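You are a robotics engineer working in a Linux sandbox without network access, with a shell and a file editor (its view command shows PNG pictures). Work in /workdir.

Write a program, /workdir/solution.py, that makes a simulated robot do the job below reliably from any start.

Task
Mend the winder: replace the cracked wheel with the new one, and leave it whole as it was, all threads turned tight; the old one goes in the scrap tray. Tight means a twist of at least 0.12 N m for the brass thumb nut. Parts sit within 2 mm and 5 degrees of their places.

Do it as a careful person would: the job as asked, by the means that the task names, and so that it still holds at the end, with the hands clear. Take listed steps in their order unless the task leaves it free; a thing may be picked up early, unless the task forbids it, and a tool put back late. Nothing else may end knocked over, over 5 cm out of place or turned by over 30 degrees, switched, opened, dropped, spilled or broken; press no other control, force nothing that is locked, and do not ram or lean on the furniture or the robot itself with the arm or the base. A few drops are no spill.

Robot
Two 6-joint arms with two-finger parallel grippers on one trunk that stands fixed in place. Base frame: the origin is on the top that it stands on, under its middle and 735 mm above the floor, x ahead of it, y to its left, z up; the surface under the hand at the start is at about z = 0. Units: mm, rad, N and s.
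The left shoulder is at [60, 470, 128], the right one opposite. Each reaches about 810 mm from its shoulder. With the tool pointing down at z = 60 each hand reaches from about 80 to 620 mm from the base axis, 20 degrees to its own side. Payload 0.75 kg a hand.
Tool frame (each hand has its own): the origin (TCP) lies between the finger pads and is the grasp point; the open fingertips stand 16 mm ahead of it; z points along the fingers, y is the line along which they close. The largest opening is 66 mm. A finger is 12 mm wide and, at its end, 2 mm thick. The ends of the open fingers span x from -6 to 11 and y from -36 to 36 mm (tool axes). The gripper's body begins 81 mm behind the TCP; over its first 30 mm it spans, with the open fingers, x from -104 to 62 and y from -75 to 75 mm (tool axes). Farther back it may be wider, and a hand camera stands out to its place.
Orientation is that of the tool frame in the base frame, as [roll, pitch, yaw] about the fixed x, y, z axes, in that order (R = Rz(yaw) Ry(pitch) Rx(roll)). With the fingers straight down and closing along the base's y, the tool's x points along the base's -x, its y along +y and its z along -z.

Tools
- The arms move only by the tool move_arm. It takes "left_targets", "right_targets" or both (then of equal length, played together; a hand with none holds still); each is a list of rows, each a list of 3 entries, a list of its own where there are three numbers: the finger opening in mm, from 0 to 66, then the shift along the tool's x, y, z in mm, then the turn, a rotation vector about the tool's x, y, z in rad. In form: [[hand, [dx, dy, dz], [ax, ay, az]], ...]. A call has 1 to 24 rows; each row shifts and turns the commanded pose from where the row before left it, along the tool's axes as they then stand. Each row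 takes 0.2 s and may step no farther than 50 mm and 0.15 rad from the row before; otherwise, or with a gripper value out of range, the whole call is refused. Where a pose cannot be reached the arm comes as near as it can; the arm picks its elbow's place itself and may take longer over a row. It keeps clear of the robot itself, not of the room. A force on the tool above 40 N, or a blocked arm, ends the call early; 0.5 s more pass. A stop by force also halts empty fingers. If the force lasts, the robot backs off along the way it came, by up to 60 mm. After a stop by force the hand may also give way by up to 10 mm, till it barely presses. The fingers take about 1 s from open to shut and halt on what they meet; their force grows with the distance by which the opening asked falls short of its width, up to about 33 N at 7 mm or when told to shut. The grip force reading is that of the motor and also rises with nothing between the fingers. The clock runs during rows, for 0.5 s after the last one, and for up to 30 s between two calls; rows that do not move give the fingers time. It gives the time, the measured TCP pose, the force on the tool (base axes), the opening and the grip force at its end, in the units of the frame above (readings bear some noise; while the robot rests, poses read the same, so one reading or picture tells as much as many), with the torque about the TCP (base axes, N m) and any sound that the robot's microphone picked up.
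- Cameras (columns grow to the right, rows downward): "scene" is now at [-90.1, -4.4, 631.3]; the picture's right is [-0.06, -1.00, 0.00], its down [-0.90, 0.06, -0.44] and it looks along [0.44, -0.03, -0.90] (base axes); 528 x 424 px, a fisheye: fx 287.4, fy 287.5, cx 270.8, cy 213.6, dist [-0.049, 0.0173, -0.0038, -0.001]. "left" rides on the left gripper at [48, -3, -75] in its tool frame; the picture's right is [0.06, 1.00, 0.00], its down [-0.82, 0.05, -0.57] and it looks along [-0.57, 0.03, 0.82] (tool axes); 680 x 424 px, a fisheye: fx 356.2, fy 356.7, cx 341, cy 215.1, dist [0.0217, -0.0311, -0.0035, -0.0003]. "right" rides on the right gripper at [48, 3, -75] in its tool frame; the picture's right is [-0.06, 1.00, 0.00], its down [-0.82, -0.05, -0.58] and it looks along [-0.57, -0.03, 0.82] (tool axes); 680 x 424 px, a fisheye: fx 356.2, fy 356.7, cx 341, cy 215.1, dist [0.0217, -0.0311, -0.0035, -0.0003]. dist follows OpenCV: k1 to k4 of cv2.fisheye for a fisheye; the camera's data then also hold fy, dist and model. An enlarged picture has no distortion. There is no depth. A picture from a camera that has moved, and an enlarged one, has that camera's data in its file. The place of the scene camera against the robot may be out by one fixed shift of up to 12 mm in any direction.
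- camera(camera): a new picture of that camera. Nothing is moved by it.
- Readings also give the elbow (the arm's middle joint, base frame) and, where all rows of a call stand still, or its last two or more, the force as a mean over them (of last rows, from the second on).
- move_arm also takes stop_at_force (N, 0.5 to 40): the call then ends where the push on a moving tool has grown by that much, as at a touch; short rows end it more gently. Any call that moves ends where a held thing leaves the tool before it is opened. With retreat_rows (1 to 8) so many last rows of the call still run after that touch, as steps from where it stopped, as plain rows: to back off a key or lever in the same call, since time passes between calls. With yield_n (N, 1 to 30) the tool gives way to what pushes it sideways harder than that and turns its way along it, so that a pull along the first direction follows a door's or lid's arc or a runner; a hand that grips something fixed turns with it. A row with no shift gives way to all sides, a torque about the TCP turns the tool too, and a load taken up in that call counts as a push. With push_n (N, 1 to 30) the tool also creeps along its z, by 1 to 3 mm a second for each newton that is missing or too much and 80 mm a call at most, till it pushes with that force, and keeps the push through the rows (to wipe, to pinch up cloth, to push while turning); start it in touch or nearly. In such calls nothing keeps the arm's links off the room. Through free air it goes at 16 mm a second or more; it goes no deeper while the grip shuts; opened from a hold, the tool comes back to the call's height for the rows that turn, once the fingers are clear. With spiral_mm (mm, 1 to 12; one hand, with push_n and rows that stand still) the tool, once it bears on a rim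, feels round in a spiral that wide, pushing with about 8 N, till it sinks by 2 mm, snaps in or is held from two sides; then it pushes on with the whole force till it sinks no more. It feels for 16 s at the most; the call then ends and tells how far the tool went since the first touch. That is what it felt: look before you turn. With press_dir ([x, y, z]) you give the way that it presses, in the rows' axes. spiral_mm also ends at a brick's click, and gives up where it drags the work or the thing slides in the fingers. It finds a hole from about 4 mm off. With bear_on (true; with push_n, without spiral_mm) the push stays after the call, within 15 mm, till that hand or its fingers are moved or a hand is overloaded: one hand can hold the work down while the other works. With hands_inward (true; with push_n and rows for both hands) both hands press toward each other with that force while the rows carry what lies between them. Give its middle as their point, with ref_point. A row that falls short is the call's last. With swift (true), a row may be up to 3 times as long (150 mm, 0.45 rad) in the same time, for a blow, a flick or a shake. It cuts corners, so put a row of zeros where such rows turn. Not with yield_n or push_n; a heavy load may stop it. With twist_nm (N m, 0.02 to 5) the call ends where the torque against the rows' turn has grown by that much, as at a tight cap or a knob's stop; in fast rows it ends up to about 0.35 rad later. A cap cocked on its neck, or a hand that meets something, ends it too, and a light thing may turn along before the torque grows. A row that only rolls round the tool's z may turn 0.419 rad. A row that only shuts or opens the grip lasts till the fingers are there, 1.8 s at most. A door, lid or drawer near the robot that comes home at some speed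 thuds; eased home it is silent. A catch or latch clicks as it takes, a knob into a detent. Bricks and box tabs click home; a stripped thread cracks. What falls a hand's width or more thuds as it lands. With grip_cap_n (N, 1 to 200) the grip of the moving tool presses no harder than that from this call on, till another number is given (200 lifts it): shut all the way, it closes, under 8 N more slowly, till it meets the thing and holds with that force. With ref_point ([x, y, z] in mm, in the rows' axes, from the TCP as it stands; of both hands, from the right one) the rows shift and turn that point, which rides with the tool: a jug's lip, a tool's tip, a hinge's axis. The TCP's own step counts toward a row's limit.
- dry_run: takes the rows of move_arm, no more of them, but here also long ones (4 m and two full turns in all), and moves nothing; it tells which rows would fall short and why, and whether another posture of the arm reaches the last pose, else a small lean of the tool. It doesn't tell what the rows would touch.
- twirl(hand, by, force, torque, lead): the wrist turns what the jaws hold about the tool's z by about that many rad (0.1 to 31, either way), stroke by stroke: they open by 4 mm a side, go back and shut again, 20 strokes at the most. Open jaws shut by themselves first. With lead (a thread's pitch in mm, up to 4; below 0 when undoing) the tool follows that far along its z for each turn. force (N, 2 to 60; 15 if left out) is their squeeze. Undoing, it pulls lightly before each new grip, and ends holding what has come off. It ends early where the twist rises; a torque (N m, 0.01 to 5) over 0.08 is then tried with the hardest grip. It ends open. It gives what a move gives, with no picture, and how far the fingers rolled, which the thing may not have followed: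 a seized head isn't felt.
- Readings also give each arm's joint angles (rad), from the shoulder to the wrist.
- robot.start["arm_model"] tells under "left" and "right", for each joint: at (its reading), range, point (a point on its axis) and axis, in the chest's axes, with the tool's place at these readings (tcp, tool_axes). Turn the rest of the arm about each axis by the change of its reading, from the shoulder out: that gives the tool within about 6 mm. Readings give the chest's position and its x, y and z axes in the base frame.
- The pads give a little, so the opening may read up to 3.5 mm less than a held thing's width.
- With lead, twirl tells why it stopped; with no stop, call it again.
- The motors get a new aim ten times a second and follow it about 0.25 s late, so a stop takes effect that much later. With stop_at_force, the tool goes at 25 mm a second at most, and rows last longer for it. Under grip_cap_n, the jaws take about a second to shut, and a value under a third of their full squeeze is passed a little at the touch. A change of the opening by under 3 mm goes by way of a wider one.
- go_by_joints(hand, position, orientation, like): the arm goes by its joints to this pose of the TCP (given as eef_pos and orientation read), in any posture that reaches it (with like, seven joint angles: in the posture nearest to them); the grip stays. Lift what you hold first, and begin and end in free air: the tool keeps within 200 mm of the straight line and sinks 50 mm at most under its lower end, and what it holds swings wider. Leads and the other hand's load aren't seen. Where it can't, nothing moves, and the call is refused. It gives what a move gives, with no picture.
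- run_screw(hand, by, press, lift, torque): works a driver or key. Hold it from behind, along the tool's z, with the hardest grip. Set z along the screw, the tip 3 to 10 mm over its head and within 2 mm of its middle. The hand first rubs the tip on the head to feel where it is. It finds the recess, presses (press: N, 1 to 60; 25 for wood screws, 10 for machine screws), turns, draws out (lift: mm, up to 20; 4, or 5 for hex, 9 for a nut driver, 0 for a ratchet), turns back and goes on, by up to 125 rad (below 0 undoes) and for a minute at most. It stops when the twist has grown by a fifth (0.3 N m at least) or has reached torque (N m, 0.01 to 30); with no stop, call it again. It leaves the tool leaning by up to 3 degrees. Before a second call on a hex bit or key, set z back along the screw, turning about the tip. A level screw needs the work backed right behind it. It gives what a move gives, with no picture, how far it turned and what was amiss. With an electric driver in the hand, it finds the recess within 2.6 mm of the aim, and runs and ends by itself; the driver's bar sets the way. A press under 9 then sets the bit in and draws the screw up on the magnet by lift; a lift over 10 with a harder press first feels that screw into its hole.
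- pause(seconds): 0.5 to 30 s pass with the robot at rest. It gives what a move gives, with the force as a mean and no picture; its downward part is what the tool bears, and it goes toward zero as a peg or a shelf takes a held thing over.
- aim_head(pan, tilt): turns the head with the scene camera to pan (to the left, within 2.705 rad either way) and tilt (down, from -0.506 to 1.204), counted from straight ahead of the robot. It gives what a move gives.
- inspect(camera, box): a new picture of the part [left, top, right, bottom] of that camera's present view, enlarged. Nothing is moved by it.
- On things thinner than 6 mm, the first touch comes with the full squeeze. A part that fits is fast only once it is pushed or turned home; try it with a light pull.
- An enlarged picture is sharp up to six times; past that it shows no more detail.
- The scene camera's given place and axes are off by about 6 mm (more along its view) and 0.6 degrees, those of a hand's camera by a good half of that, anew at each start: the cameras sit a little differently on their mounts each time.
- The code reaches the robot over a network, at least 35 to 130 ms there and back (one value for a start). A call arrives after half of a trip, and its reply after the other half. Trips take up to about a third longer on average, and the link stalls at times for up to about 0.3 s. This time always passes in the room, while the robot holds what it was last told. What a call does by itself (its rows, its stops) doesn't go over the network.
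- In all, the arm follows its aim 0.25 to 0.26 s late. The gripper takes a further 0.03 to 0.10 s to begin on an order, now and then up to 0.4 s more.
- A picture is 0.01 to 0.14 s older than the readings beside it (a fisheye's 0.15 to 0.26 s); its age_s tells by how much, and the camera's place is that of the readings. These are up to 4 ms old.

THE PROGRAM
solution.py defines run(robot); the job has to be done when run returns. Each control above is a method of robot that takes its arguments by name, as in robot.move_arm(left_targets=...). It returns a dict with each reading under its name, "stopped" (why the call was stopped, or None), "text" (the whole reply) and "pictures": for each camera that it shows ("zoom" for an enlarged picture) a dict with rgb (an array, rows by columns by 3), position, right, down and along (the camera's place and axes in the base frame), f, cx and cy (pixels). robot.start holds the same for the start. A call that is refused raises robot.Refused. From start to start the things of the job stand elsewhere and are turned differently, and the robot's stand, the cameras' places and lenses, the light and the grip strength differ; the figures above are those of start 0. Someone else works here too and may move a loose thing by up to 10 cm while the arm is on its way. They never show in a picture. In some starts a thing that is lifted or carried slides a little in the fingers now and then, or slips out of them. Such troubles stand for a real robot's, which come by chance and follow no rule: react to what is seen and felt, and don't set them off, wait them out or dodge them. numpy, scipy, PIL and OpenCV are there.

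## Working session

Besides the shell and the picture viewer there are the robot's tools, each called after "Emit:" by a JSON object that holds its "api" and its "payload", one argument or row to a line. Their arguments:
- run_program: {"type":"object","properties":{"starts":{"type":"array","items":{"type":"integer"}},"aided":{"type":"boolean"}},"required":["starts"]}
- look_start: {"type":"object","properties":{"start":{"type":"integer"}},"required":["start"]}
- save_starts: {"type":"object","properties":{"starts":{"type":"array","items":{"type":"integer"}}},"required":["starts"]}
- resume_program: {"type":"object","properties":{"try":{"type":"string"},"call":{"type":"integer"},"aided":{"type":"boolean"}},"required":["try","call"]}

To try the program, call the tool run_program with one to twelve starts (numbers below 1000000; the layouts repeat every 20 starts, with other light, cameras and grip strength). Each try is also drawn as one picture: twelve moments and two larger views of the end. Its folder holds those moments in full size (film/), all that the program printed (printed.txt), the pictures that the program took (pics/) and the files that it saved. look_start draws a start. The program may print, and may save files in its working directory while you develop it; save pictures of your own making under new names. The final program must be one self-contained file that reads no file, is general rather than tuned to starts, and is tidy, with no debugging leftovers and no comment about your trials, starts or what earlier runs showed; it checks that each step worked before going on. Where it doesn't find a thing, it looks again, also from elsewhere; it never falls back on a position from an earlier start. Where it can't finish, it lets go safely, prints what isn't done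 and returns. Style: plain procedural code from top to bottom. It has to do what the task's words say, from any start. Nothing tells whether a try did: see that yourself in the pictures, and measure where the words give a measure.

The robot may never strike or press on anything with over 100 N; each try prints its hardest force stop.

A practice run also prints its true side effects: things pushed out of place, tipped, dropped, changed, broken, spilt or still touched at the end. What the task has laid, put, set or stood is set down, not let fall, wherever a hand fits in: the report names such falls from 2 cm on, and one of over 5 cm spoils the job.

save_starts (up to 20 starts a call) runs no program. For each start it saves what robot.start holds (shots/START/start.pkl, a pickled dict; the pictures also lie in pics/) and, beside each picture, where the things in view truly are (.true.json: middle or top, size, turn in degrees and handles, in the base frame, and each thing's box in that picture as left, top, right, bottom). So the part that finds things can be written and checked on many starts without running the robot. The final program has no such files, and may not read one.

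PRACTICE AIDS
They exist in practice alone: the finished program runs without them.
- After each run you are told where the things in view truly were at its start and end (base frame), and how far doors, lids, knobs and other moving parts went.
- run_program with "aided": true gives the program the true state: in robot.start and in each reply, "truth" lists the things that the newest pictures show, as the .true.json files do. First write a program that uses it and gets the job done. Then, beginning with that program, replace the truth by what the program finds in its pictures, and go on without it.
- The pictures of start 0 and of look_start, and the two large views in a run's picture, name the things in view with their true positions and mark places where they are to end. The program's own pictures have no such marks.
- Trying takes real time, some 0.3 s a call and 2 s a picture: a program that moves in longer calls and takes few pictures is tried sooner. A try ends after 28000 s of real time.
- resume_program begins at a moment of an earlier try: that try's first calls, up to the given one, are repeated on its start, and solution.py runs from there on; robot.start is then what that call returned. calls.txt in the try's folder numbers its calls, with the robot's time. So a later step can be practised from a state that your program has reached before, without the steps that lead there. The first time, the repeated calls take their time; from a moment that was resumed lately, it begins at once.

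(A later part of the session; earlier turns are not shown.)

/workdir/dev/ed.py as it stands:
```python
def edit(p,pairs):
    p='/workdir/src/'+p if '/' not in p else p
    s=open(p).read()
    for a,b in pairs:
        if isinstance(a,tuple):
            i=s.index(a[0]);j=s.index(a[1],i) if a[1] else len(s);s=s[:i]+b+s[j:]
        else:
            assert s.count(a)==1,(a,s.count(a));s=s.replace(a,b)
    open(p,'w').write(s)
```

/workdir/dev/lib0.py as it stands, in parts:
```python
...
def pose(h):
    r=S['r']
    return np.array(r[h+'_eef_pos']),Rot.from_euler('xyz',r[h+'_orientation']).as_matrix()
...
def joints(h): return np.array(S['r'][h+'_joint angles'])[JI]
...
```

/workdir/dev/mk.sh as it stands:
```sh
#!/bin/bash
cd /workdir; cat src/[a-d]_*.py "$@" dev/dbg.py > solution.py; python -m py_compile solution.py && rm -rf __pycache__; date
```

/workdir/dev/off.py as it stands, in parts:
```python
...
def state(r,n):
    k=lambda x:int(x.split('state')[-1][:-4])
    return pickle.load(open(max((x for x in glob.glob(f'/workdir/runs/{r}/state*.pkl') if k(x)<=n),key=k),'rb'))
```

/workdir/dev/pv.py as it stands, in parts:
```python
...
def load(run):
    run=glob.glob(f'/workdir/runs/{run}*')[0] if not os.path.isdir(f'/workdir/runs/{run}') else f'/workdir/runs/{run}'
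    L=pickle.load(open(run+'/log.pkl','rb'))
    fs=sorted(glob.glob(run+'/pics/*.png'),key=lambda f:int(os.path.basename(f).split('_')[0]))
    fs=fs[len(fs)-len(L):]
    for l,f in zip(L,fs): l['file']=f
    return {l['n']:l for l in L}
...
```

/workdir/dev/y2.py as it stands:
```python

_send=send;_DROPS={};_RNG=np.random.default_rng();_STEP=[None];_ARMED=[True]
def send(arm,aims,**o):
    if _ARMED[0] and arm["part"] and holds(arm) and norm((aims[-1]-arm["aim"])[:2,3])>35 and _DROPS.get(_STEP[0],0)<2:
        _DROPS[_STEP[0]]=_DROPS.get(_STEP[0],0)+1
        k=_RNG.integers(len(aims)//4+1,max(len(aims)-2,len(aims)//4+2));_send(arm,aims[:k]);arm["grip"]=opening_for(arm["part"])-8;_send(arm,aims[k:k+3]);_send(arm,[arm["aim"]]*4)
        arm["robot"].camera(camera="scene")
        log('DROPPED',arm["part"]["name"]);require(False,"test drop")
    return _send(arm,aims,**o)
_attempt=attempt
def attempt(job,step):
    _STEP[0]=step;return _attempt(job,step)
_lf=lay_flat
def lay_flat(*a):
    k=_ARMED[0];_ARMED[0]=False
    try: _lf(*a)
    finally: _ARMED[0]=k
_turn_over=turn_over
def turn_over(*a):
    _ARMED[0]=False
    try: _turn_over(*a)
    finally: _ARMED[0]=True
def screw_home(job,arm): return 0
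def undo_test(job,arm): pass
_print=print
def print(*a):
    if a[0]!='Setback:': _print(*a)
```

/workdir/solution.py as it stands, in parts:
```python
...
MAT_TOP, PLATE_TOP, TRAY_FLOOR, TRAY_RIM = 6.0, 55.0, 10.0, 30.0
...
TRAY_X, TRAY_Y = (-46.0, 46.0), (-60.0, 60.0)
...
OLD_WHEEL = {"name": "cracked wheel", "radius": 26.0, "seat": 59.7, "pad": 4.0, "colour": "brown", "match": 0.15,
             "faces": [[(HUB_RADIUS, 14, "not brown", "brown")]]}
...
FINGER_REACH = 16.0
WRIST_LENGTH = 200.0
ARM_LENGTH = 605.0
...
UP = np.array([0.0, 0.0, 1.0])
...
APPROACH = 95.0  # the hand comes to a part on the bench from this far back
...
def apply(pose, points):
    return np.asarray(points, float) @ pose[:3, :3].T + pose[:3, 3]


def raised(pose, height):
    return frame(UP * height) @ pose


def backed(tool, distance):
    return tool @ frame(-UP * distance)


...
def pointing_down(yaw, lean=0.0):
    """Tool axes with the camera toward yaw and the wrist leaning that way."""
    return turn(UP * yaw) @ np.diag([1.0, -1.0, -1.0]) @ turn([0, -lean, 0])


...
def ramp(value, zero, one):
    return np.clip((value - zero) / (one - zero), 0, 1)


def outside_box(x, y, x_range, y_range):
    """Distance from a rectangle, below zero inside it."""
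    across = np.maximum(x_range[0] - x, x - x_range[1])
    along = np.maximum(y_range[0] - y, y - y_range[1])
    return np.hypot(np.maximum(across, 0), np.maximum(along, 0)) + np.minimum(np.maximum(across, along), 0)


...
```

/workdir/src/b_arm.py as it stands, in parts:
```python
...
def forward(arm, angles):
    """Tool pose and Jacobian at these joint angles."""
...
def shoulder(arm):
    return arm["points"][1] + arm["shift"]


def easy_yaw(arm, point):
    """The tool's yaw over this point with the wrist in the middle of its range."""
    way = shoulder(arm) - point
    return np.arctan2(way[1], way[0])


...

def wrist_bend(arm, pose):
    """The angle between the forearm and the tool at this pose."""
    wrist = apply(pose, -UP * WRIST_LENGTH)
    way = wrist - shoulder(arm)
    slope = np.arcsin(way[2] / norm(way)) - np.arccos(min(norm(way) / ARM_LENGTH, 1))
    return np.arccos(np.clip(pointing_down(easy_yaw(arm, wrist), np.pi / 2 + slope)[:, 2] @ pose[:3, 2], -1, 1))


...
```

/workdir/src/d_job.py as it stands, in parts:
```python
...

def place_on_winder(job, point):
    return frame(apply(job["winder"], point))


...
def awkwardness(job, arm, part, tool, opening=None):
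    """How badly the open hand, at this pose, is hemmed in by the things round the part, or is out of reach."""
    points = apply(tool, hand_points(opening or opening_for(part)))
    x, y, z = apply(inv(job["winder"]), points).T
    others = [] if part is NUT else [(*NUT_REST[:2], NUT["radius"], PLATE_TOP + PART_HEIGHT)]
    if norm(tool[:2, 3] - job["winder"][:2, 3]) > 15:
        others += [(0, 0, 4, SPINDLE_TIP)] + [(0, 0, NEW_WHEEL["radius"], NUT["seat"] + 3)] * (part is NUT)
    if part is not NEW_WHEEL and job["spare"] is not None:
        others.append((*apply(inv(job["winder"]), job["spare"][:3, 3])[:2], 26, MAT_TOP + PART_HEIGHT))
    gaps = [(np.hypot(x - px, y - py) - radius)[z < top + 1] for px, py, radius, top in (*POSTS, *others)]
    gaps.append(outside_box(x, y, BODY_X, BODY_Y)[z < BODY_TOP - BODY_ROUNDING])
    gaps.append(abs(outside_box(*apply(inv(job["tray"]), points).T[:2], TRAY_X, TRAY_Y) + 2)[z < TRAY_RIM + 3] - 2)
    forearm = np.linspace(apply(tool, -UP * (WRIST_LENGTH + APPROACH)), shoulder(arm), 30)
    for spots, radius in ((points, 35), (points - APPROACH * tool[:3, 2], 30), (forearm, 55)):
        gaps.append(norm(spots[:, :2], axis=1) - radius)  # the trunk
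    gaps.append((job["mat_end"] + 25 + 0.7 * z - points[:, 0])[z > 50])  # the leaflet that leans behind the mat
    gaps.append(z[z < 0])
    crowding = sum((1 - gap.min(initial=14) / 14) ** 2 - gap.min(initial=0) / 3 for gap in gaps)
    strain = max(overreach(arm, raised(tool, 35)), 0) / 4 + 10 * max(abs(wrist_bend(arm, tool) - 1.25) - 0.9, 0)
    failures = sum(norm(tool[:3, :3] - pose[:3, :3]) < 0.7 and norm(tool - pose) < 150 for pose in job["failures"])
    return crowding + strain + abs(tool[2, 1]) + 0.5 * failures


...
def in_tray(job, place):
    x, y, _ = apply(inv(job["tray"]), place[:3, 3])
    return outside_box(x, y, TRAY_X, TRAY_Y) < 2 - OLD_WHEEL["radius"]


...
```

```bash
cd /workdir && ls runs | tail -30; cat dev/dbg.py; for s in 241 243; do d=$(ls -d runs/034*$s* | head -1); echo $d; ls $d | head -20; grep -n -i -B6 -A3 "blocked" $d/printed.txt $d/log*.txt 2>/dev/null | cut -c1-220 | head -50; done
```

```text
026_start210
026_start214
027_start220
027_start222
027_start224
027_start226
027_start229
027_start231
027_start233
027_start235
027_start237
027_start239
028_start229
029_start222
030_start222
031_start222
032_start222
033_start220
034_start240
034_start241
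034_start243
034_start245
034_start247
034_start248
034_start249
034_start250
034_start252
034_start254
034_start256
034_start258

# ======== development layer
import pickle as _pk, time as _time, traceback as _tb
np.set_printoptions(precision=2,suppress=True,linewidth=200)
_SEEN={};_LOG=[];_TXT=[];_N=[0]
def log(*a):
    _TXT.append(' '.join(('%.2f'%x if isinstance(x,(float,np.floating)) else str(x)) for x in a))
class _Spy:
    def __init__(s,r): s._r=r;s.start=r.start;s.Refused=r.Refused;s.last=r.start
    def __getattr__(s,n):
        f=getattr(s._r,n)
        def g(**k):
            _N[0]+=1
            r=f(**k)
            if 'truth' in r: s.truth={t['name']:t for t in r['truth']}
            if n in('camera','inspect'):
                p=dict(list(r['pictures'].values())[0]);p.pop('rgb')
                _LOG.append(dict(n=_N[0],cam=k['camera'],zoom=n=='inspect',pic=p,read={a:b for a,b in s.last.items() if a not in('pictures','text')},truth=r.get('truth')))
                ch=[]
                for t in r.get('truth') or []:
                    if 'centre' in t and t['name'].split()[0] in('bench','new','brass','cracked','scrap'):
                        v=(*[int(x) for x in t['centre']],int(t['yaw']),t['tilt'])
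                        if _SEEN.get(t['name'])!=v: _SEEN[t['name']]=v;ch.append('%s%s'%(t['name'].split()[0],v))
                log('  #%d'%_N[0],n[:3],k['camera'],*ch)
            elif 'time_s' in r:
                s.last=r
                h=k.get('hand') or ('left' if 'left_targets' in k else 'right')
                o={a:b for a,b in k.items() if not a.endswith('targets')}
                ex={a:b for a,b in r.items() if not (a.startswith(('left_','right_','chest','head','left joints','right joints')) or a in('stopped','text','time_s','truth','pictures'))}
                ex={a:b for a,b in ex.items() if 'so far' not in a and _SEEN.get(a)!=b};_SEEN.update(ex)
                for a in ex:
                    if 'stop' not in a: print('NOTE',_N[0],a,ex[a])
                t=k.get(h+'_targets')
                log('  #%d'%_N[0],r['time_s'],n if n!='move_arm' else '%dr g%.0f %s'%(len(t),t[-1][0],np.sum([x[1] for x in t],0).round(1)),h[0].upper(),o or '',r[h+'_eef_pos'],'F',r[h+'_contact_force'],'Tz',r[h+'_wrist_torque'][2],'w',r[h+'_gripper_width'],r[h+'_grip_force'],(r['stopped'] or '')[11:70],{a:b for a,b in ex.items() if 'stop' not in a} or '')
            return r
        return g
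_JL=[]
_mj=move_joints
def move_joints(arm,change,*a,**k):
    q=arm['angles'];aim=arm['aim'];w=arm['windup']
    r=_mj(arm,change,*a,**k)
    _JL.append(dict(n=_N[0],side=arm['side'],q0=q,q1=arm['angles'],change=change,aim0=aim,aim1=arm['aim'],w=w,F=arm['reply'][arm['side']+'_contact_force']))
    return r
_fw=fit_winder
def fit_winder(p,*a):
    v=_fw(p,*a);_SEEN['fit']=p['fit'];return v
_lh=locate_hand
def locate_hand(job,arm,*a):
    before=tool_pose(arm);p=_lh(job,arm,*a);T=inv(job['winder'])@tool_pose(arm)
    log('   loc' if p else '   LOC FAIL',_SEEN['fit'][0],'%.1f/%.0f'%(_SEEN['fit'][1][:3].max(),1e3*_SEEN['fit'][1][3:5].max()),'tcp',T[:3,3].round(1),'tilt',np.degrees(T[:2,2]).round(1),'yaw %.0f'%np.degrees(yaw_of(T)),'jump',difference(tool_pose(arm),before)[:3].round(1))
    return p
def checkpoint(job,tag):
    def strip(d): return {k:v for k,v in d.items() if k not in('robot','scene','bench','reply')}
    j=strip(job);j['n']=_N[0];j['arms']=[strip(a) for a in job['arms']]
    _pk.dump(j,open('state%d.pkl'%_N[0],'wb'));log('CHECKPOINT',_N[0],tag)
def undo_test(job,arm):
    if _UNDO:
        close_in(job,arm);log('UNDO TEST');T=[]
        for _ in range(12): roll(arm,0.04);send(arm,[arm['aim']]*3);T.append(twist_on(arm))
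        print('undo',T)
_UNDO=False
_run=run
def run(robot):
    try: _run(_Spy(robot))
    except BaseException:
        log(_tb.format_exc());print("CRASH",_tb.format_exc().splitlines()[-1])
    finally:
        _pk.dump((robot.start.get('arm_model'),_JL),open('joints.pkl','wb'));_pk.dump(_LOG,open('log.pkl','wb'));open('log.txt','w').write('\n'.join(_TXT)+'\n')
_lay_flat=lay_flat
def lay_flat(*a):
    log('edge');_lay_flat(*a)
runs/034_start241
calls.txt
film
film.png
joints.pkl
log.pkl
log.txt
pics
printed.txt
solution.py
state0.pkl
state11.pkl
state140.pkl
state212.pkl
state231.pkl
state313.pkl
state421.pkl
state454.pkl
state498.pkl
state531.pkl
state582.pkl
runs/034_start241/log.txt-411-  #301 ins right
runs/034_start241/log.txt-412-held [0.89 0.74 0.83] [-2.68 -0.04 16.9 ] [32.1  0.9] at [ 12.43 -91.39  15.79]
runs/034_start241/log.txt-413-  #302 396.40 3r g16 [ 5.2 -0.5 -8.3] R  [169.6, 7.8, 42.5] F [1.4, 13.5, -0.9] Tz 0.00 w 24.40 24.80  
runs/034_start241/log.txt-414-  #303 400.40 17r g16 [ 54.7   1.3 -74.9] R  [167.7, 1.0, 138.3] F [-0.6, -6.6, -3.4] Tz -0.01 w 24.40 24.90  
runs/034_start241/log.txt-415-  #304 402.50 7r g16 [-4.5 -4.3  6.4] R  [168.7, 5.3, 129.8] F [1.9, 9.2, 0.2] Tz -0.08 w 24.40 25.60  
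runs/034_start241/log.txt-416-  #305 407.10 20r g16 [180.8 121.9 -14.5] R  [114.1, -205.6, 141.9] F [1.1, 4.8, 0.1] Tz 0.08 w 24.40 25.10  
runs/034_start241/log.txt:417:  #306 409.30 10r g16 [8.3 5.  6.4] R  [106.8, -212.7, 128.8] F [1.9, -1.4, -3.5] Tz 0.03 w 24.40 25.10 row 8 (right hand): the arm was blocked (upper arm on somet {'the right upper arm lean
runs/034_start241/log.txt:418:SETBACK stopped in row 8 (right hand): the arm was blocked (upper arm on something outside); the commanded pose is now the measured one
runs/034_start241/log.txt-419-  #307 413.20 5r g16 [-11.2  -4.4 -18.1] R  [107.9, -211.2, 143.5] F [3.5, 6.6, -6.5] Tz -0.01 w 24.40 25.40  {'the right upper arm leant on something, up to 24 N': ''}
runs/034_start241/log.txt-420-  #308 414.10 1r g16 [-4.2 -3.7  3.9] R  [108.9, -206.4, 148.9] F [-1.7, -1.4, -2.4] Tz 0.07 w 24.40 25.50  {'the right upper arm leant on something, up to 32 N': ''}
runs/034_start241/log.txt-421-  #309 418.70 20r g16 [54.3 13.6 94.9] R  [109.7, -201.0, 47.6] F [0.0, 0.6, 2.4] Tz 0.01 w 24.40 25.40  
runs/034_start243
calls.txt
film
film.png
joints.pkl
log.pkl
log.txt
pics
printed.txt
solution.py
state0.pkl
state11.pkl
state138.pkl
state163.pkl
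state196.pkl
state212.pkl
state254.pkl
state280.pkl
state324.pkl
state350.pkl
state378.pkl
runs/034_start243/log.txt-955-held [0.89 0.72 0.84] [-3.83  0.16 19.67] [32.28  0.1 ] at [ 90.83 -99.86  15.83]
runs/034_start243/log.txt-956-  #656 926.30 5r g16 [ 6.8 -1.9 -8.5] R  [104.3, -105.1, 46.4] F [-0.6, 0.2, -3.8] Tz 0.05 w 24.40 28.60  
runs/034_start243/log.txt-957-  #657 930.30 17r g16 [ 53.3   2.7 -72.8] R  [106.3, -106.1, 135.8] F [1.0, -0.4, -3.0] Tz 0.05 w 24.40 28.30  
runs/034_start243/log.txt-958-  #658 932.40 7r g16 [-3.8  2.8  8.6] R  [104.5, -108.7, 133.5] F [-1.3, -5.5, -1.4] Tz -0.01 w 24.40 27.90  
runs/034_start243/log.txt-959-  #659 937.80 24r g16 [42.8 51.8 -3.3] R  [108.2, -189.6, 136.0] F [0.5, 3.9, 0.2] Tz 0.04 w 24.40 27.80  
runs/034_start243/log.txt-960-  #660 939.30 4r g16 [ 4.6 -1.8 -0.3] R  [108.9, -195.5, 136.3] F [0.5, 2.4, -2.0] Tz 0.11 w 24.40 27.80  
runs/034_start243/log.txt:961:  #661 942.20 9r g16 [-0.4  6.6  0.4] R  [118.1, -194.9, 131.5] F [-0.3, 0.4, 0.3] Tz -0.06 w 24.40 28.50 row 9 (right hand): the arm was blocked (upper arm on somet {'the right upper arm le
runs/034_start243/log.txt:962:SETBACK stopped in row 9 (right hand): the arm was blocked (upper arm on something outside); the commanded pose is now the measured one
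runs/034_start243/log.txt-963-  #662 945.60 5r g16 [-15.3   0.3 -12.9] R  [118.0, -195.1, 138.2] F [-0.3, 11.5, -7.9] Tz 0.04 w 24.40 28.10  {'the right upper arm leant on something, up to 33 N': ''}
runs/034_start243/log.txt:964:  #663 946.80 4r g16 [  9.5   2.4 -22.2] R  [117.3, -197.5, 135.3] F [0.9, 4.0, -2.3] Tz -0.04 w 24.40 28.40 row 3 (right hand): the arm was blocked (upper arm on somet {'the right upper arm
runs/034_start243/log.txt-965-  #664 947.80 1r g36 [0. 0. 0.] R  [118.4, -196.5, 136.9] F [-0.2, 0.8, 0.3] Tz -0.02 w 36.40 0.20  {'the right upper arm leant on something, up to 18 N': ''}
runs/034_start243/log.txt:966:SETBACK stopped in row 3 (right hand): the arm was blocked (upper arm on something outside); the commanded pose is now the measured one
runs/034_start243/log.txt-967-CHECKPOINT 664 STEP put_nut_on
runs/034_start243/log.txt:968:  #665 949.20 12r g66 [-112.5 -253.1  -40. ] R  [123.3, -200.4, 136.7] F [1.1, 1.6, 1.7] Tz -0.04 w 66.00 0.20 row 4 (right hand): the arm was blocked; the commanded pose {'the right upper a
runs/034_start243/log.txt:969:SETBACK stopped in row 4 (right hand): the arm was blocked; the commanded pose is now the measured one
runs/034_start243/log.txt-970-CHECKPOINT 665 STEP put_nut_on
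runs/034_start243/log.txt:971:  #666 950.60 12r g66 [ -99.8 -251.5  -43. ] R  [138.9, -208.1, 136.1] F [2.4, 3.7, 0.6] Tz 0.01 w 66.00 0.00 row 4 (right hand): the arm was blocked (upper arm on somet {'the right upper ar
runs/034_start243/log.txt:972:SETBACK stopped in row 4 (right hand): the arm was blocked (upper arm on something outside); the commanded pose is now the measured one
runs/034_start243/log.txt-973-CHECKPOINT 666 STEP put_nut_on
runs/034_start243/log.txt-974-  #667 953.40 11r g66 [ -98.4 -233.8  -47.5] R  [359.5, -285.4, 211.7] F [-3.7, -3.2, -2.3] Tz 0.01 w 66.00 0.00  {'the right upper arm leant on something, up to 15 N': ''}
runs/034_start243/log.txt-975-  #668 954.30 1r g66 [0. 0. 0.] R  [359.6, -285.4, 211.9] F [-4.3, -1.4, -2.6] Tz 0.02 w 66.00 0.00  
```

```bash
cd /workdir && cat > dev/sh.py <<'EOF'
import pickle,glob,numpy as np,sys
np.set_printoptions(precision=2,suppress=True,linewidth=200)
for r,ns in (('034_start241',range(304,310)),('034_start243',range(658,668))):
    m,J=pickle.load(open(f'runs/{r}/joints.pkl','rb'))
    for j in J:
        if j['n'] in ns: print(r,j['n'],j['side'],j['q1'])
print(m['right']['point'],m['right']['axis'],m['right']['at'],m['right']['range'])
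for r in sorted(glob.glob('runs/02[6-9]*')+glob.glob('runs/03*')):
    try: m,J=pickle.load(open(f'{r}/joints.pkl','rb'))
    except Exception: continue
    out=[]
    for s in ('left','right'):
        Q=np.array([j['q1'] for j in J if j['side']==s])
        if len(Q): k=Q[:,1].argmin(); out+= [s,Q[k,:3]]
    print(r,*out)
EOF
python dev/sh.py
```

```text
034_start241 304 right [ 1.37  0.46  1.26 -0.06  1.41 -0.64]
034_start241 305 right [ 1.4  -0.28  2.16 -0.05  1.21 -0.34]
034_start241 307 right [ 1.28 -0.57  2.45  0.19  0.81 -0.6 ]
034_start241 308 right [ 1.28 -0.57  2.44  0.2   0.8  -0.6 ]
034_start241 309 right [ 1.28 -0.31  2.67  0.5   0.33 -0.94]
034_start243 658 right [ 1.46  0.08  1.8  -0.03  1.29 -2.11]
034_start243 660 right [ 1.42 -0.22  2.13 -0.03  1.22  0.27]
034_start243 662 right [ 1.66 -0.57  2.59 -0.79  0.62  1.07]
034_start243 667 right [ 0.56 -0.01  1.64 -0.02  1.53 -0.04]
[[60.0, -470.0, -48.0], [60.0, -470.0, 0.0], [60.0, -470.0, 0.0], [132.0, -342.3, 268.5], [226.9, -174.2, 320.6], [274.4, -90.1, 346.7], [273.2, -92.0, 242.0]] [[0.0, 0.0, 1.0], [-0.8709, 0.4914, 0.0], [0.0, 0.0, 0.0], [-0.8709, 0.4914, 0.0], [0.4744, 0.8408, 0.2608], [-0.871, 0.4913, 0.0008], [-0.0112, -0.0181, -0.9998]] [1.05697, 0.30386, 0.0, 1.00304, 0.00087, 1.85598, 1.04824] [[-3.05433, 3.05433], [-1.81514, 1.22173], [0.0, 0.0], [0.03491, 3.10669], [-3.05433, 3.05433], [-1.8326, 2.19911], [-3.05433, 3.05433]]
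runs/026_start1022 left [ 0.6  -0.13  1.73] right [ 0.61 -0.08  1.69]
runs/026_start104 left [ 0.51 -0.07  1.65] right [ 0.54 -0.04  1.63]
runs/026_start131 left [ 0.54 -0.03  1.64] right [ 0.54 -0.03  1.64]
runs/026_start201 left [ 1.33 -0.24  2.11] right [ 0.59 -0.1   1.7 ]
runs/026_start203 left [ 1.21 -0.15  2.04] right [ 1.12 -0.05  1.86]
runs/026_start205 left [ 0.54 -0.03  1.64] right [ 0.53 -0.05  1.66]
runs/026_start207 left [ 0.51 -0.04  1.64] right [ 0.54 -0.03  1.64]
runs/026_start208 left [ 0.56 -0.1   1.7 ] right [ 0.52 -0.08  1.69]
runs/026_start210 left [ 0.53 -0.04  1.64] right [ 0.57 -0.1   1.7 ]
runs/026_start214 left [ 0.57 -0.06  1.67] right [ 0.54 -0.03  1.63]
runs/027_start220 left [ 0.49 -0.05  1.65] right [ 0.53 -0.03  1.64]
runs/027_start222 left [ 0.54 -0.12  1.71] right [ 0.62 -0.07  1.64]
runs/027_start224 left [ 0.44 -0.26  2.49] right [ 0.53 -0.06  1.64]
runs/027_start226 left [ 1.   -0.23  2.49] right [ 0.53 -0.2   2.22]
runs/027_start229 left [ 0.54 -0.03  1.64] right [ 0.54 -0.04  1.64]
runs/027_start231 left [ 1.63 -0.35  2.45] right [ 0.56 -0.13  1.74]
runs/027_start233 left [ 0.88 -0.52  2.7 ] right [ 0.88 -0.19  2.21]
runs/027_start235 left [ 0.79 -0.24  2.15] right [ 0.61 -0.05  1.68]
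runs/027_start237 left [ 1.22 -0.22  2.11] right [ 0.7  -0.26  2.31]
runs/027_start239 left [ 0.98 -0.27  2.19] right [ 1.37 -0.28  2.16]
runs/028_start229 left [ 1.01 -0.49  2.34]
runs/029_start222 left [ 0.53 -0.13  1.71] right [ 0.59 -0.05  1.64]
runs/030_start222 left [ 0.54 -0.11  1.72] right [ 0.58 -0.02  1.6 ]
runs/031_start222 left [ 1.69 -0.13  2.25]
runs/032_start222 left [ 0.54 -0.11  1.73]
runs/033_start220 left [ 0.49 -0.04  1.63]
runs/034_start240 left [ 0.64 -0.59  2.62] right [ 0.57 -0.08  1.69]
runs/034_start241 left [ 1.33 -0.27  2.14] right [ 1.28 -0.57  2.42]
runs/034_start243 left [ 0.98 -0.3   2.55] right [ 1.66 -0.57  2.59]
runs/034_start245 left [ 1.07 -0.13  1.95] right [ 0.65 -0.17  2.09]
runs/034_start247 left [ 1.55 -0.03  1.91] right [ 0.53 -0.04  1.64]
runs/034_start248 left [ 0.96 -0.54  2.62] right [ 0.5  -0.04  1.63]
runs/034_start249 left [ 1.45 -0.26  2.21] right [ 0.54 -0.07  1.67]
runs/034_start250 left [ 0.57 -0.04  1.63] right [ 0.48 -0.16  2.16]
runs/034_start252 left [ 1.03 -0.14  2.39] right [ 0.13 -0.74  2.71]
runs/034_start254 left [ 0.54 -0.03  1.63] right [ 0.48 -0.04  1.64]
runs/034_start256 left [ 0.26 -0.15  2.31] right [ 0.54 -0.03  1.64]
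runs/034_start258 left [ 1.25 -0.11  2.02] right [ 1.17 -0.25  2.15]
```

View /workdir/runs/034_start241/film.png

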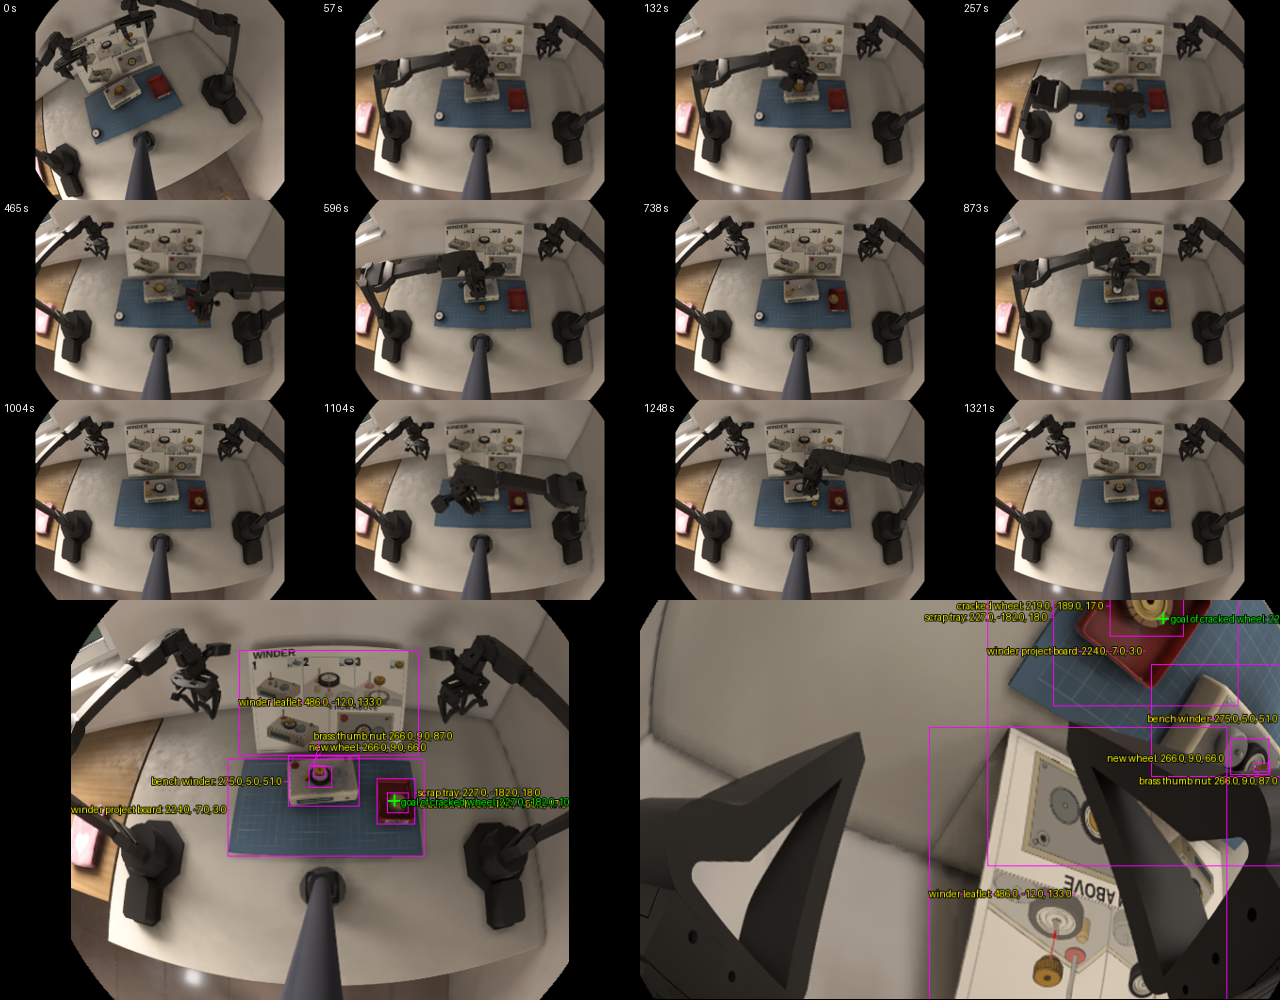

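```bash
cd /workdir && grep -n "scrap(" runs/034_start249/log.txt | cut -c1-200; n=$(grep -n "scrap(" runs/034_start249/log.txt | sed -n 2p | cut -d: -f1); sed -n "$((n-42)),$((n+40))p" runs/034_start249/log.txt | cut -c1-170
```

```text
7:  #6 cam scene bench(211, 60, 51, -90, 0) new(334, -22, 13, -105, 0) brass(203, 65, 81, -90, 0) cracked(203, 65, 66, -90, 0) scrap(268, -125, 18, -87, 0)
328:  #232 cam right cracked(254, -144, 23, 59, 179) scrap(266, -126, 23, -88, 1)
333:  #236 cam right cracked(267, -126, 56, 144, 178) scrap(250, -112, 58, -2, 1)
339:  #241 cam scene cracked(270, -91, 23, 71, 173) scrap(269, -76, 25, -64, 7)
452:  #317 cam scene new(335, -22, 13, -105, 0) cracked(273, -76, 25, -159, 173) scrap(268, -78, 25, -64, 7)
496:  #347 cam left new(335, -23, 22, -104, 0) cracked(273, -77, 29, -159, 169) scrap(268, -78, 29, -65, 11)
503:  #353 cam scene new(295, -1, 30, -119, 56) cracked(270, -75, 17, -157, 180) scrap(267, -76, 18, -62, 0)
  #203 225.20 1r g42 [0. 0. 0.] R  [196.8, 74.7, 75.3] F [-2.1, -9.7, 0.8] Tz -0.06 w 50.30 25.00  
  #204 227.50 8r g42 [ -2.2   0.1 -17.4] R  [196.2, 74.6, 85.7] F [-2.9, -8.7, -3.1] Tz -0.07 w 50.30 24.80  
  #205 cam right cracked(200, 67, 76, -92, 0)
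   loc 89 0.6/7 tcp [-3.5  0.5 85.6] tilt [ 0.3 -0.2] yaw -12 jump [ 0.2 -0.1 -0.2]
held [0.99 1.  ] [ 3.42 -0.04 15.71] [-0.09  0.12] at [-0.02 -0.19 69.87]
  #206 228.90 3r g42 [-0.2 -0.6 -6.7] R  [196.4, 74.6, 94.5] F [-2.1, -11.5, -2.7] Tz 0.02 w 50.30 24.90  
  #207 230.60 5r g42 [ -0.4   0.5 -18.6] R  [197.1, 75.2, 116.2] F [-3.8, -13.8, -3.9] Tz 0.06 w 50.30 24.30  
  #208 234.00 14r g42 [162.7 -37.2 -14.5] R  [250.4, -82.4, 122.5] F [3.6, 6.8, 0.3] Tz -0.02 w 50.30 24.80  
  #209 235.20 3r g58 [28.3  5.2 -2.6] R  [259.0, -109.7, 125.4] F [3.3, 6.7, 1.8] Tz -0.08 w 58.20 0.10  
  #210 236.60 4r g58 [0. 0. 0.] R  [258.9, -109.9, 125.4] F [3.0, 6.8, 0.0] Tz -0.06 w 58.20 0.00  
  #211 cam scene cracked(257, -143, 17, 60, 180)
DROPPED cracked wheel
SETBACK test drop
CHECKPOINT 211 STEP scrap_old_wheel
  #212 239.00 8r g58 [ -1.   -0.3 -33.6] R  [256.7, -113.7, 153.2] F [-0.1, -0.4, -3.4] Tz -0.06 w 58.20 0.10  
  #213 239.80 1r g58 [-2.2 -4.2  2.3] R  [258.6, -110.4, 159.1] F [-3.9, -5.5, -1.7] Tz 0.08 w 58.20 0.00  
  #214 244.00 18r g66 [ 142.5 -108.5  -72.1] R  [352.2, -286.1, 218.8] F [0.7, 0.4, -3.7] Tz 0.08 w 66.00 0.10  
  #215 244.80 1r g66 [0. 0. 0.] R  [352.2, -286.1, 219.1] F [-0.3, 0.6, -3.2] Tz 0.09 w 66.00 0.10  
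  #216 246.00 aim_head R {'pan': 0.0, 'tilt': 1.1} [352.3, -286.2, 219.6] F [-0.3, 0.5, -3.1] Tz 0.07 w 66.00 0.00  
  #217 cam scene
  #218 ins scene
survey 0.17 0.66 [204.  66.] -91.86 [ 273. -126.]
search new wheel 1 0.27 [338. -24.   6.]
search cracked wheel 1 0.59 [ 262. -146.    6.]
plan 0.96 right 0.00 -178.09
  #219 251.90 11r g66 [ 40.9 168.9  92.8] R  [258.5, -141.7, 134.0] F [-1.4, -4.3, -1.0] Tz 0.07 w 66.00 0.10  
  #220 253.10 3r g66 [-1.9  0.6 19.9] R  [261.0, -134.1, 119.2] F [0.2, 0.3, 2.0] Tz -0.05 w 66.00 0.10  
  #221 cam right
hover [0.99 1.  ] [207.76  63.    10.75] [0.47 0.47]
  #222 255.20 6r g66 [ 4.6 -4.6 44.2] R  [257.2, -138.1, 74.5] F [-0.4, -0.3, 2.3] Tz -0.06 w 66.00 0.00  
  #223 cam right
see cra [0.99 1.  ] [207.51  63.23  10.19] [0.42 0.38]
  #224 257.20 6r g66 [-1.2 -0.8 27.2] R  [258.6, -137.1, 48.5] F [0.5, 0.0, 1.8] Tz -0.07 w 66.00 0.00  
  #225 cam right
see cra [1. 1.] [207.17  63.56  10.34] [0.22 0.32]
  #226 259.20 6r g66 [ 1.2 -0.3 19.1] R  [259.4, -138.2, 29.1] F [0.7, 0.8, 2.2] Tz 0.04 w 66.00 0.20  
  #227 260.00 1r g66 [ 0.2  1.3 -3.7] R  [258.2, -139.7, 28.7] F [0.0, -0.7, 0.0] Tz 0.10 w 66.00 0.10  
  #228 260.80 1r g66 [-0.2  1.8 -0. ] R  [258.3, -138.0, 28.7] F [0.2, -0.4, 0.8] Tz 0.07 w 66.00 0.10  
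  #229 cam right
see cra [0.99 1.  ] [206.96  63.54  10.22] [0.35 0.33]
  #230 266.60 1r g42 [0. 0. 0.] R  [258.3, -138.0, 28.7] F [-0.9, -0.4, 1.1] Tz 0.11 w 53.00 30.60  
  #231 268.70 7r g42 [ -1.5   2.5 -15.6] R  [255.8, -140.7, 34.4] F [-1.1, 0.2, -6.0] Tz -0.06 w 53.00 30.10  
  #232 cam right cracked(254, -144, 23, 59, 179) scrap(266, -126, 23, -88, 1)
held [0.99 1.  ] [ 4.44  1.41 18.41] [-0.05  0.39] at [208.51  60.68  15.92]
  #233 270.70 6r g42 [ -3.1   2.7 -13.3] R  [258.6, -138.4, 48.0] F [-0.4, -0.1, -6.0] Tz 0.03 w 53.00 30.10  
  #234 272.30 5r g42 [  0.    0.7 -18.6] R  [258.6, -138.4, 65.1] F [0.5, 0.3, -5.5] Tz 0.05 w 53.00 30.20  
  #235 276.60 18r g42 [-18.2   9.9   7.3] R  [266.4, -116.3, 67.8] F [-2.8, -5.0, -1.5] Tz -0.06 w 53.00 30.60  
  #236 cam right cracked(267, -126, 56, 144, 178) scrap(250, -112, 58, -2, 1)
tray 0.65 [-18.  84.   0.]
  #237 279.80 12r g42 [ -1.1   0.9 -64.2] R  [267.0, -115.8, 121.6] F [-0.4, 0.3, -6.6] Tz 0.03 w 53.00 30.70  
  #238 282.90 12r g42 [-17.6  14.6   3.4] R  [261.7, -94.2, 129.2] F [-1.0, -4.5, -1.2] Tz 0.04 w 53.00 30.60  
  #239 284.10 3r g58 [-2.6  9.9  1.4] R  [258.6, -84.5, 129.0] F [-3.0, -6.6, -1.9] Tz 0.06 w 58.00 0.10  
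  #240 285.50 4r g58 [0. 0. 0.] R  [258.6, -84.2, 129.2] F [-2.8, -5.3, -1.5] Tz 0.06 w 58.00 0.10  
  #241 cam scene cracked(270, -91, 23, 71, 173) scrap(269, -76, 25, -64, 7)
DROPPED cracked wheel
SETBACK test drop
CHECKPOINT 241 STEP scrap_old_wheel
  #242 287.50 6r g58 [ -0.1   0.5 -23.9] R  [258.2, -83.7, 145.4] F [0.0, -1.1, -3.7] Tz 0.09 w 58.00 0.10  
  #243 288.50 2r g58 [ -0.3  -0.4 -14.2] R  [258.2, -84.1, 156.9] F [0.7, -0.6, -4.0] Tz -0.06 w 58.00 0.10  
  #244 291.10 10r g66 [  -4.8 -220.8  -66.6] R  [354.0, -282.3, 222.8] F [3.0, 2.0, -0.3] Tz -0.08 w 66.00 0.00  
  #245 292.00 1r g66 [0. 0. 0.] R  [354.0, -282.3, 222.9] F [1.5, 1.8, -0.7] Tz -0.03 w 66.00 0.00  
  #246 293.10 aim_head R {'pan': 0.0, 'tilt': 1.1} [354.0, -282.4, 223.0] F [2.4, 1.8, 0.0] Tz -0.10 w 66.00 0.10  
  #247 cam scene
  #248 ins scene
survey 0.15 0.48 [204.  66.] -91.86 [279. -78.]
search new wheel 1 0.01 [338. -24.   6.]
search cracked wheel 1 0.53 [280. -96.   6.]
plan 0.98 right 0.00 -245.49
  #249 300.60 20r g66 [-167.5  315.7   67.7] R  [199.4, 45.2, 166.1] F [-3.3, -12.5, -3.7] Tz -0.02 w 66.00 0.00  
  #250 301.40 1r g66 [0. 0. 0.] R  [199.4, 45.3, 166.2] F [-3.0, -11.8, -3.5] Tz -0.07 w 66.00 0.00  
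  #251 cam right
   loc 126 0.4/10 tcp [ 25.9   4.1 165.7] tilt [1.9 1.2] yaw -16 jump [ 8.6 -6.4 -0.5]
  #252 307.80 24r g66 [ -35.4 -117.4   20.8] R  [269.7, -86.8, 137.8] F [3.7, 7.4, 1.0] Tz 0.08 w 66.00 0.10  
  #253 309.00 3r g66 [-5.5 -0.2  0.7] R  [272.0, -92.5, 137.1] F [4.1, 7.4, 0.6] Tz 0.09 w 66.00 0.00  
  #254 310.70 5r g66 [-1.8  1.2 32.4] R  [274.7, -92.0, 115.6] F [0.2, 1.8, 1.7] Tz 0.08 w 66.00 0.00  
  #255 cam right
hover [0.92 1.  ] [155.64  75.17  16.28] [-5.88 -2.81]
  #256 312.70 6r g66 [  9.3 -10.1  25.7] R  [265.1, -91.8, 79.9] F [3.7, 6.7, -0.4] Tz -0.09 w 66.00 0.00  
  #257 cam right
see cra [1. 1.] [155.68  75.14  16.61] [-6.11 -3.2 ]
  #258 315.00 7r g66 [-2.3 -3.6 35.5] R  [265.7, -90.9, 52.8] F [0.1, 0.4, 2.3] Tz -0.06 w 66.00 0.10  
  #259 cam right
see cra [0.99 1.  ] [155.76  75.23  15.98] [-6.25 -3.05]
```

```bash
cd /workdir && cp -r src old/src_034 && cp solution.py old/final_034.py && python - <<'EOF'
import sys
sys.path.insert(0,'dev')
from ed import edit
edit('b_arm.py',[('''def wrist_bend(arm, pose):
    """The angle between the forearm and the tool at this pose."""
    wrist = apply(pose, -UP * WRIST_LENGTH)
    way = wrist - shoulder(arm)
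    slope = np.arcsin(way[2] / norm(way)) - np.arccos(min(norm(way) / ARM_LENGTH, 1))
    return np.arccos(np.clip(pointing_down(easy_yaw(arm, wrist), np.pi / 2 + slope)[:, 2] @ pose[:3, 2], -1, 1))
''','''def arm_slopes(arm, pose):
    """How steeply the upper arm and the forearm rise at this pose."""
    way = apply(pose, -UP * WRIST_LENGTH) - shoulder(arm)
    slope, fold = np.arcsin(way[2] / norm(way)), np.arccos(min(norm(way) / ARM_LENGTH, 1))
    return slope + fold, slope - fold


def wrist_bend(arm, pose):
    """The angle between the forearm and the tool at this pose."""
    forearm = pointing_down(easy_yaw(arm, apply(pose, -UP * WRIST_LENGTH)), np.pi / 2 + arm_slopes(arm, pose)[1])
    return np.arccos(np.clip(forearm[:, 2] @ pose[:3, 2], -1, 1))
''')])
edit('d_job.py',[('''def place_on_winder(job, point):''','''def from_tray(job, points):
    """How far the points lie outside the tray."""
    x, y, _ = np.moveaxis(apply(inv(job["tray"]), points), -1, 0)
    return outside_box(x, y, TRAY_X, TRAY_Y)


def place_on_winder(job, point):'''),
('''    gaps.append(abs(outside_box(*apply(inv(job["tray"]), points).T[:2], TRAY_X, TRAY_Y) + 2)[z < TRAY_RIM + 3] - 2)
''','''    side = np.sign(from_tray(job, apply(tool, UP * FINGER_REACH)) + 2)  # the tray's wall must not be pinched
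    gaps.append(side * (from_tray(job, points) + 2)[z < TRAY_RIM + 3] - 2)
'''),
('''    failures = sum(norm(tool[:3, :3]''','''    strain += 4 * ramp(arm_slopes(arm, raised(backed(tool, APPROACH), 40))[0], 1.75, 2.3)  # a wall may be behind
    failures = sum(norm(tool[:3, :3]'''),
('''    x, y, _ = apply(inv(job["tray"]), place[:3, 3])
    return outside_box(x, y, TRAY_X, TRAY_Y) < 2 - OLD_WHEEL["radius"]
''','''    return from_tray(job, place[:3, 3]) < 2 - OLD_WHEEL["radius"]
''')])
EOF
cat > dev/sh2.py <<'EOF'
exec(open('/workdir/dev/off.py').read())
for r in ('034_start241','034_start243','034_start252','026_start201','026_start203'):
    m,J=pickle.load(open(f'/workdir/runs/{r}/joints.pkl','rb'))
    S=state(r,100);A={a['side']:a for a in S['arms']}
    o=[]
    for j in J:
        a=A[j['side']];a['shift']=np.zeros(3);T=forward(a,j['q1'])[0]
        o.append((j['q1'][1],arm_slopes(a,T)[0],T[2,3],arm_slopes(a,raised(backed(T,APPROACH),40))[0]))
    o=np.array(o);print(r,o[o[:,0].argmin()],'low poses:',o[o[:,2]<50][:,3].max())
EOF
python dev/sh2.py; dev/mk.sh dev/y2.py
```

```text
034_start241 [ -0.57   1.96 155.5    2.13] low poses: 2.1583799400298935
034_start243 [ -0.57   1.97 138.2    2.24] low poses: 1.9204273791397908
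034_start252 [ -0.74   2.14 139.6    2.15] low poses: 2.0983750282816334
026_start201 [ -0.24   1.63 145.4    1.67] low poses: 1.6554591985339058
026_start203 [ -0.15   1.54 139.3    1.58] low poses: 1.5720239870330235
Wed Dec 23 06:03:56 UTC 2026
```

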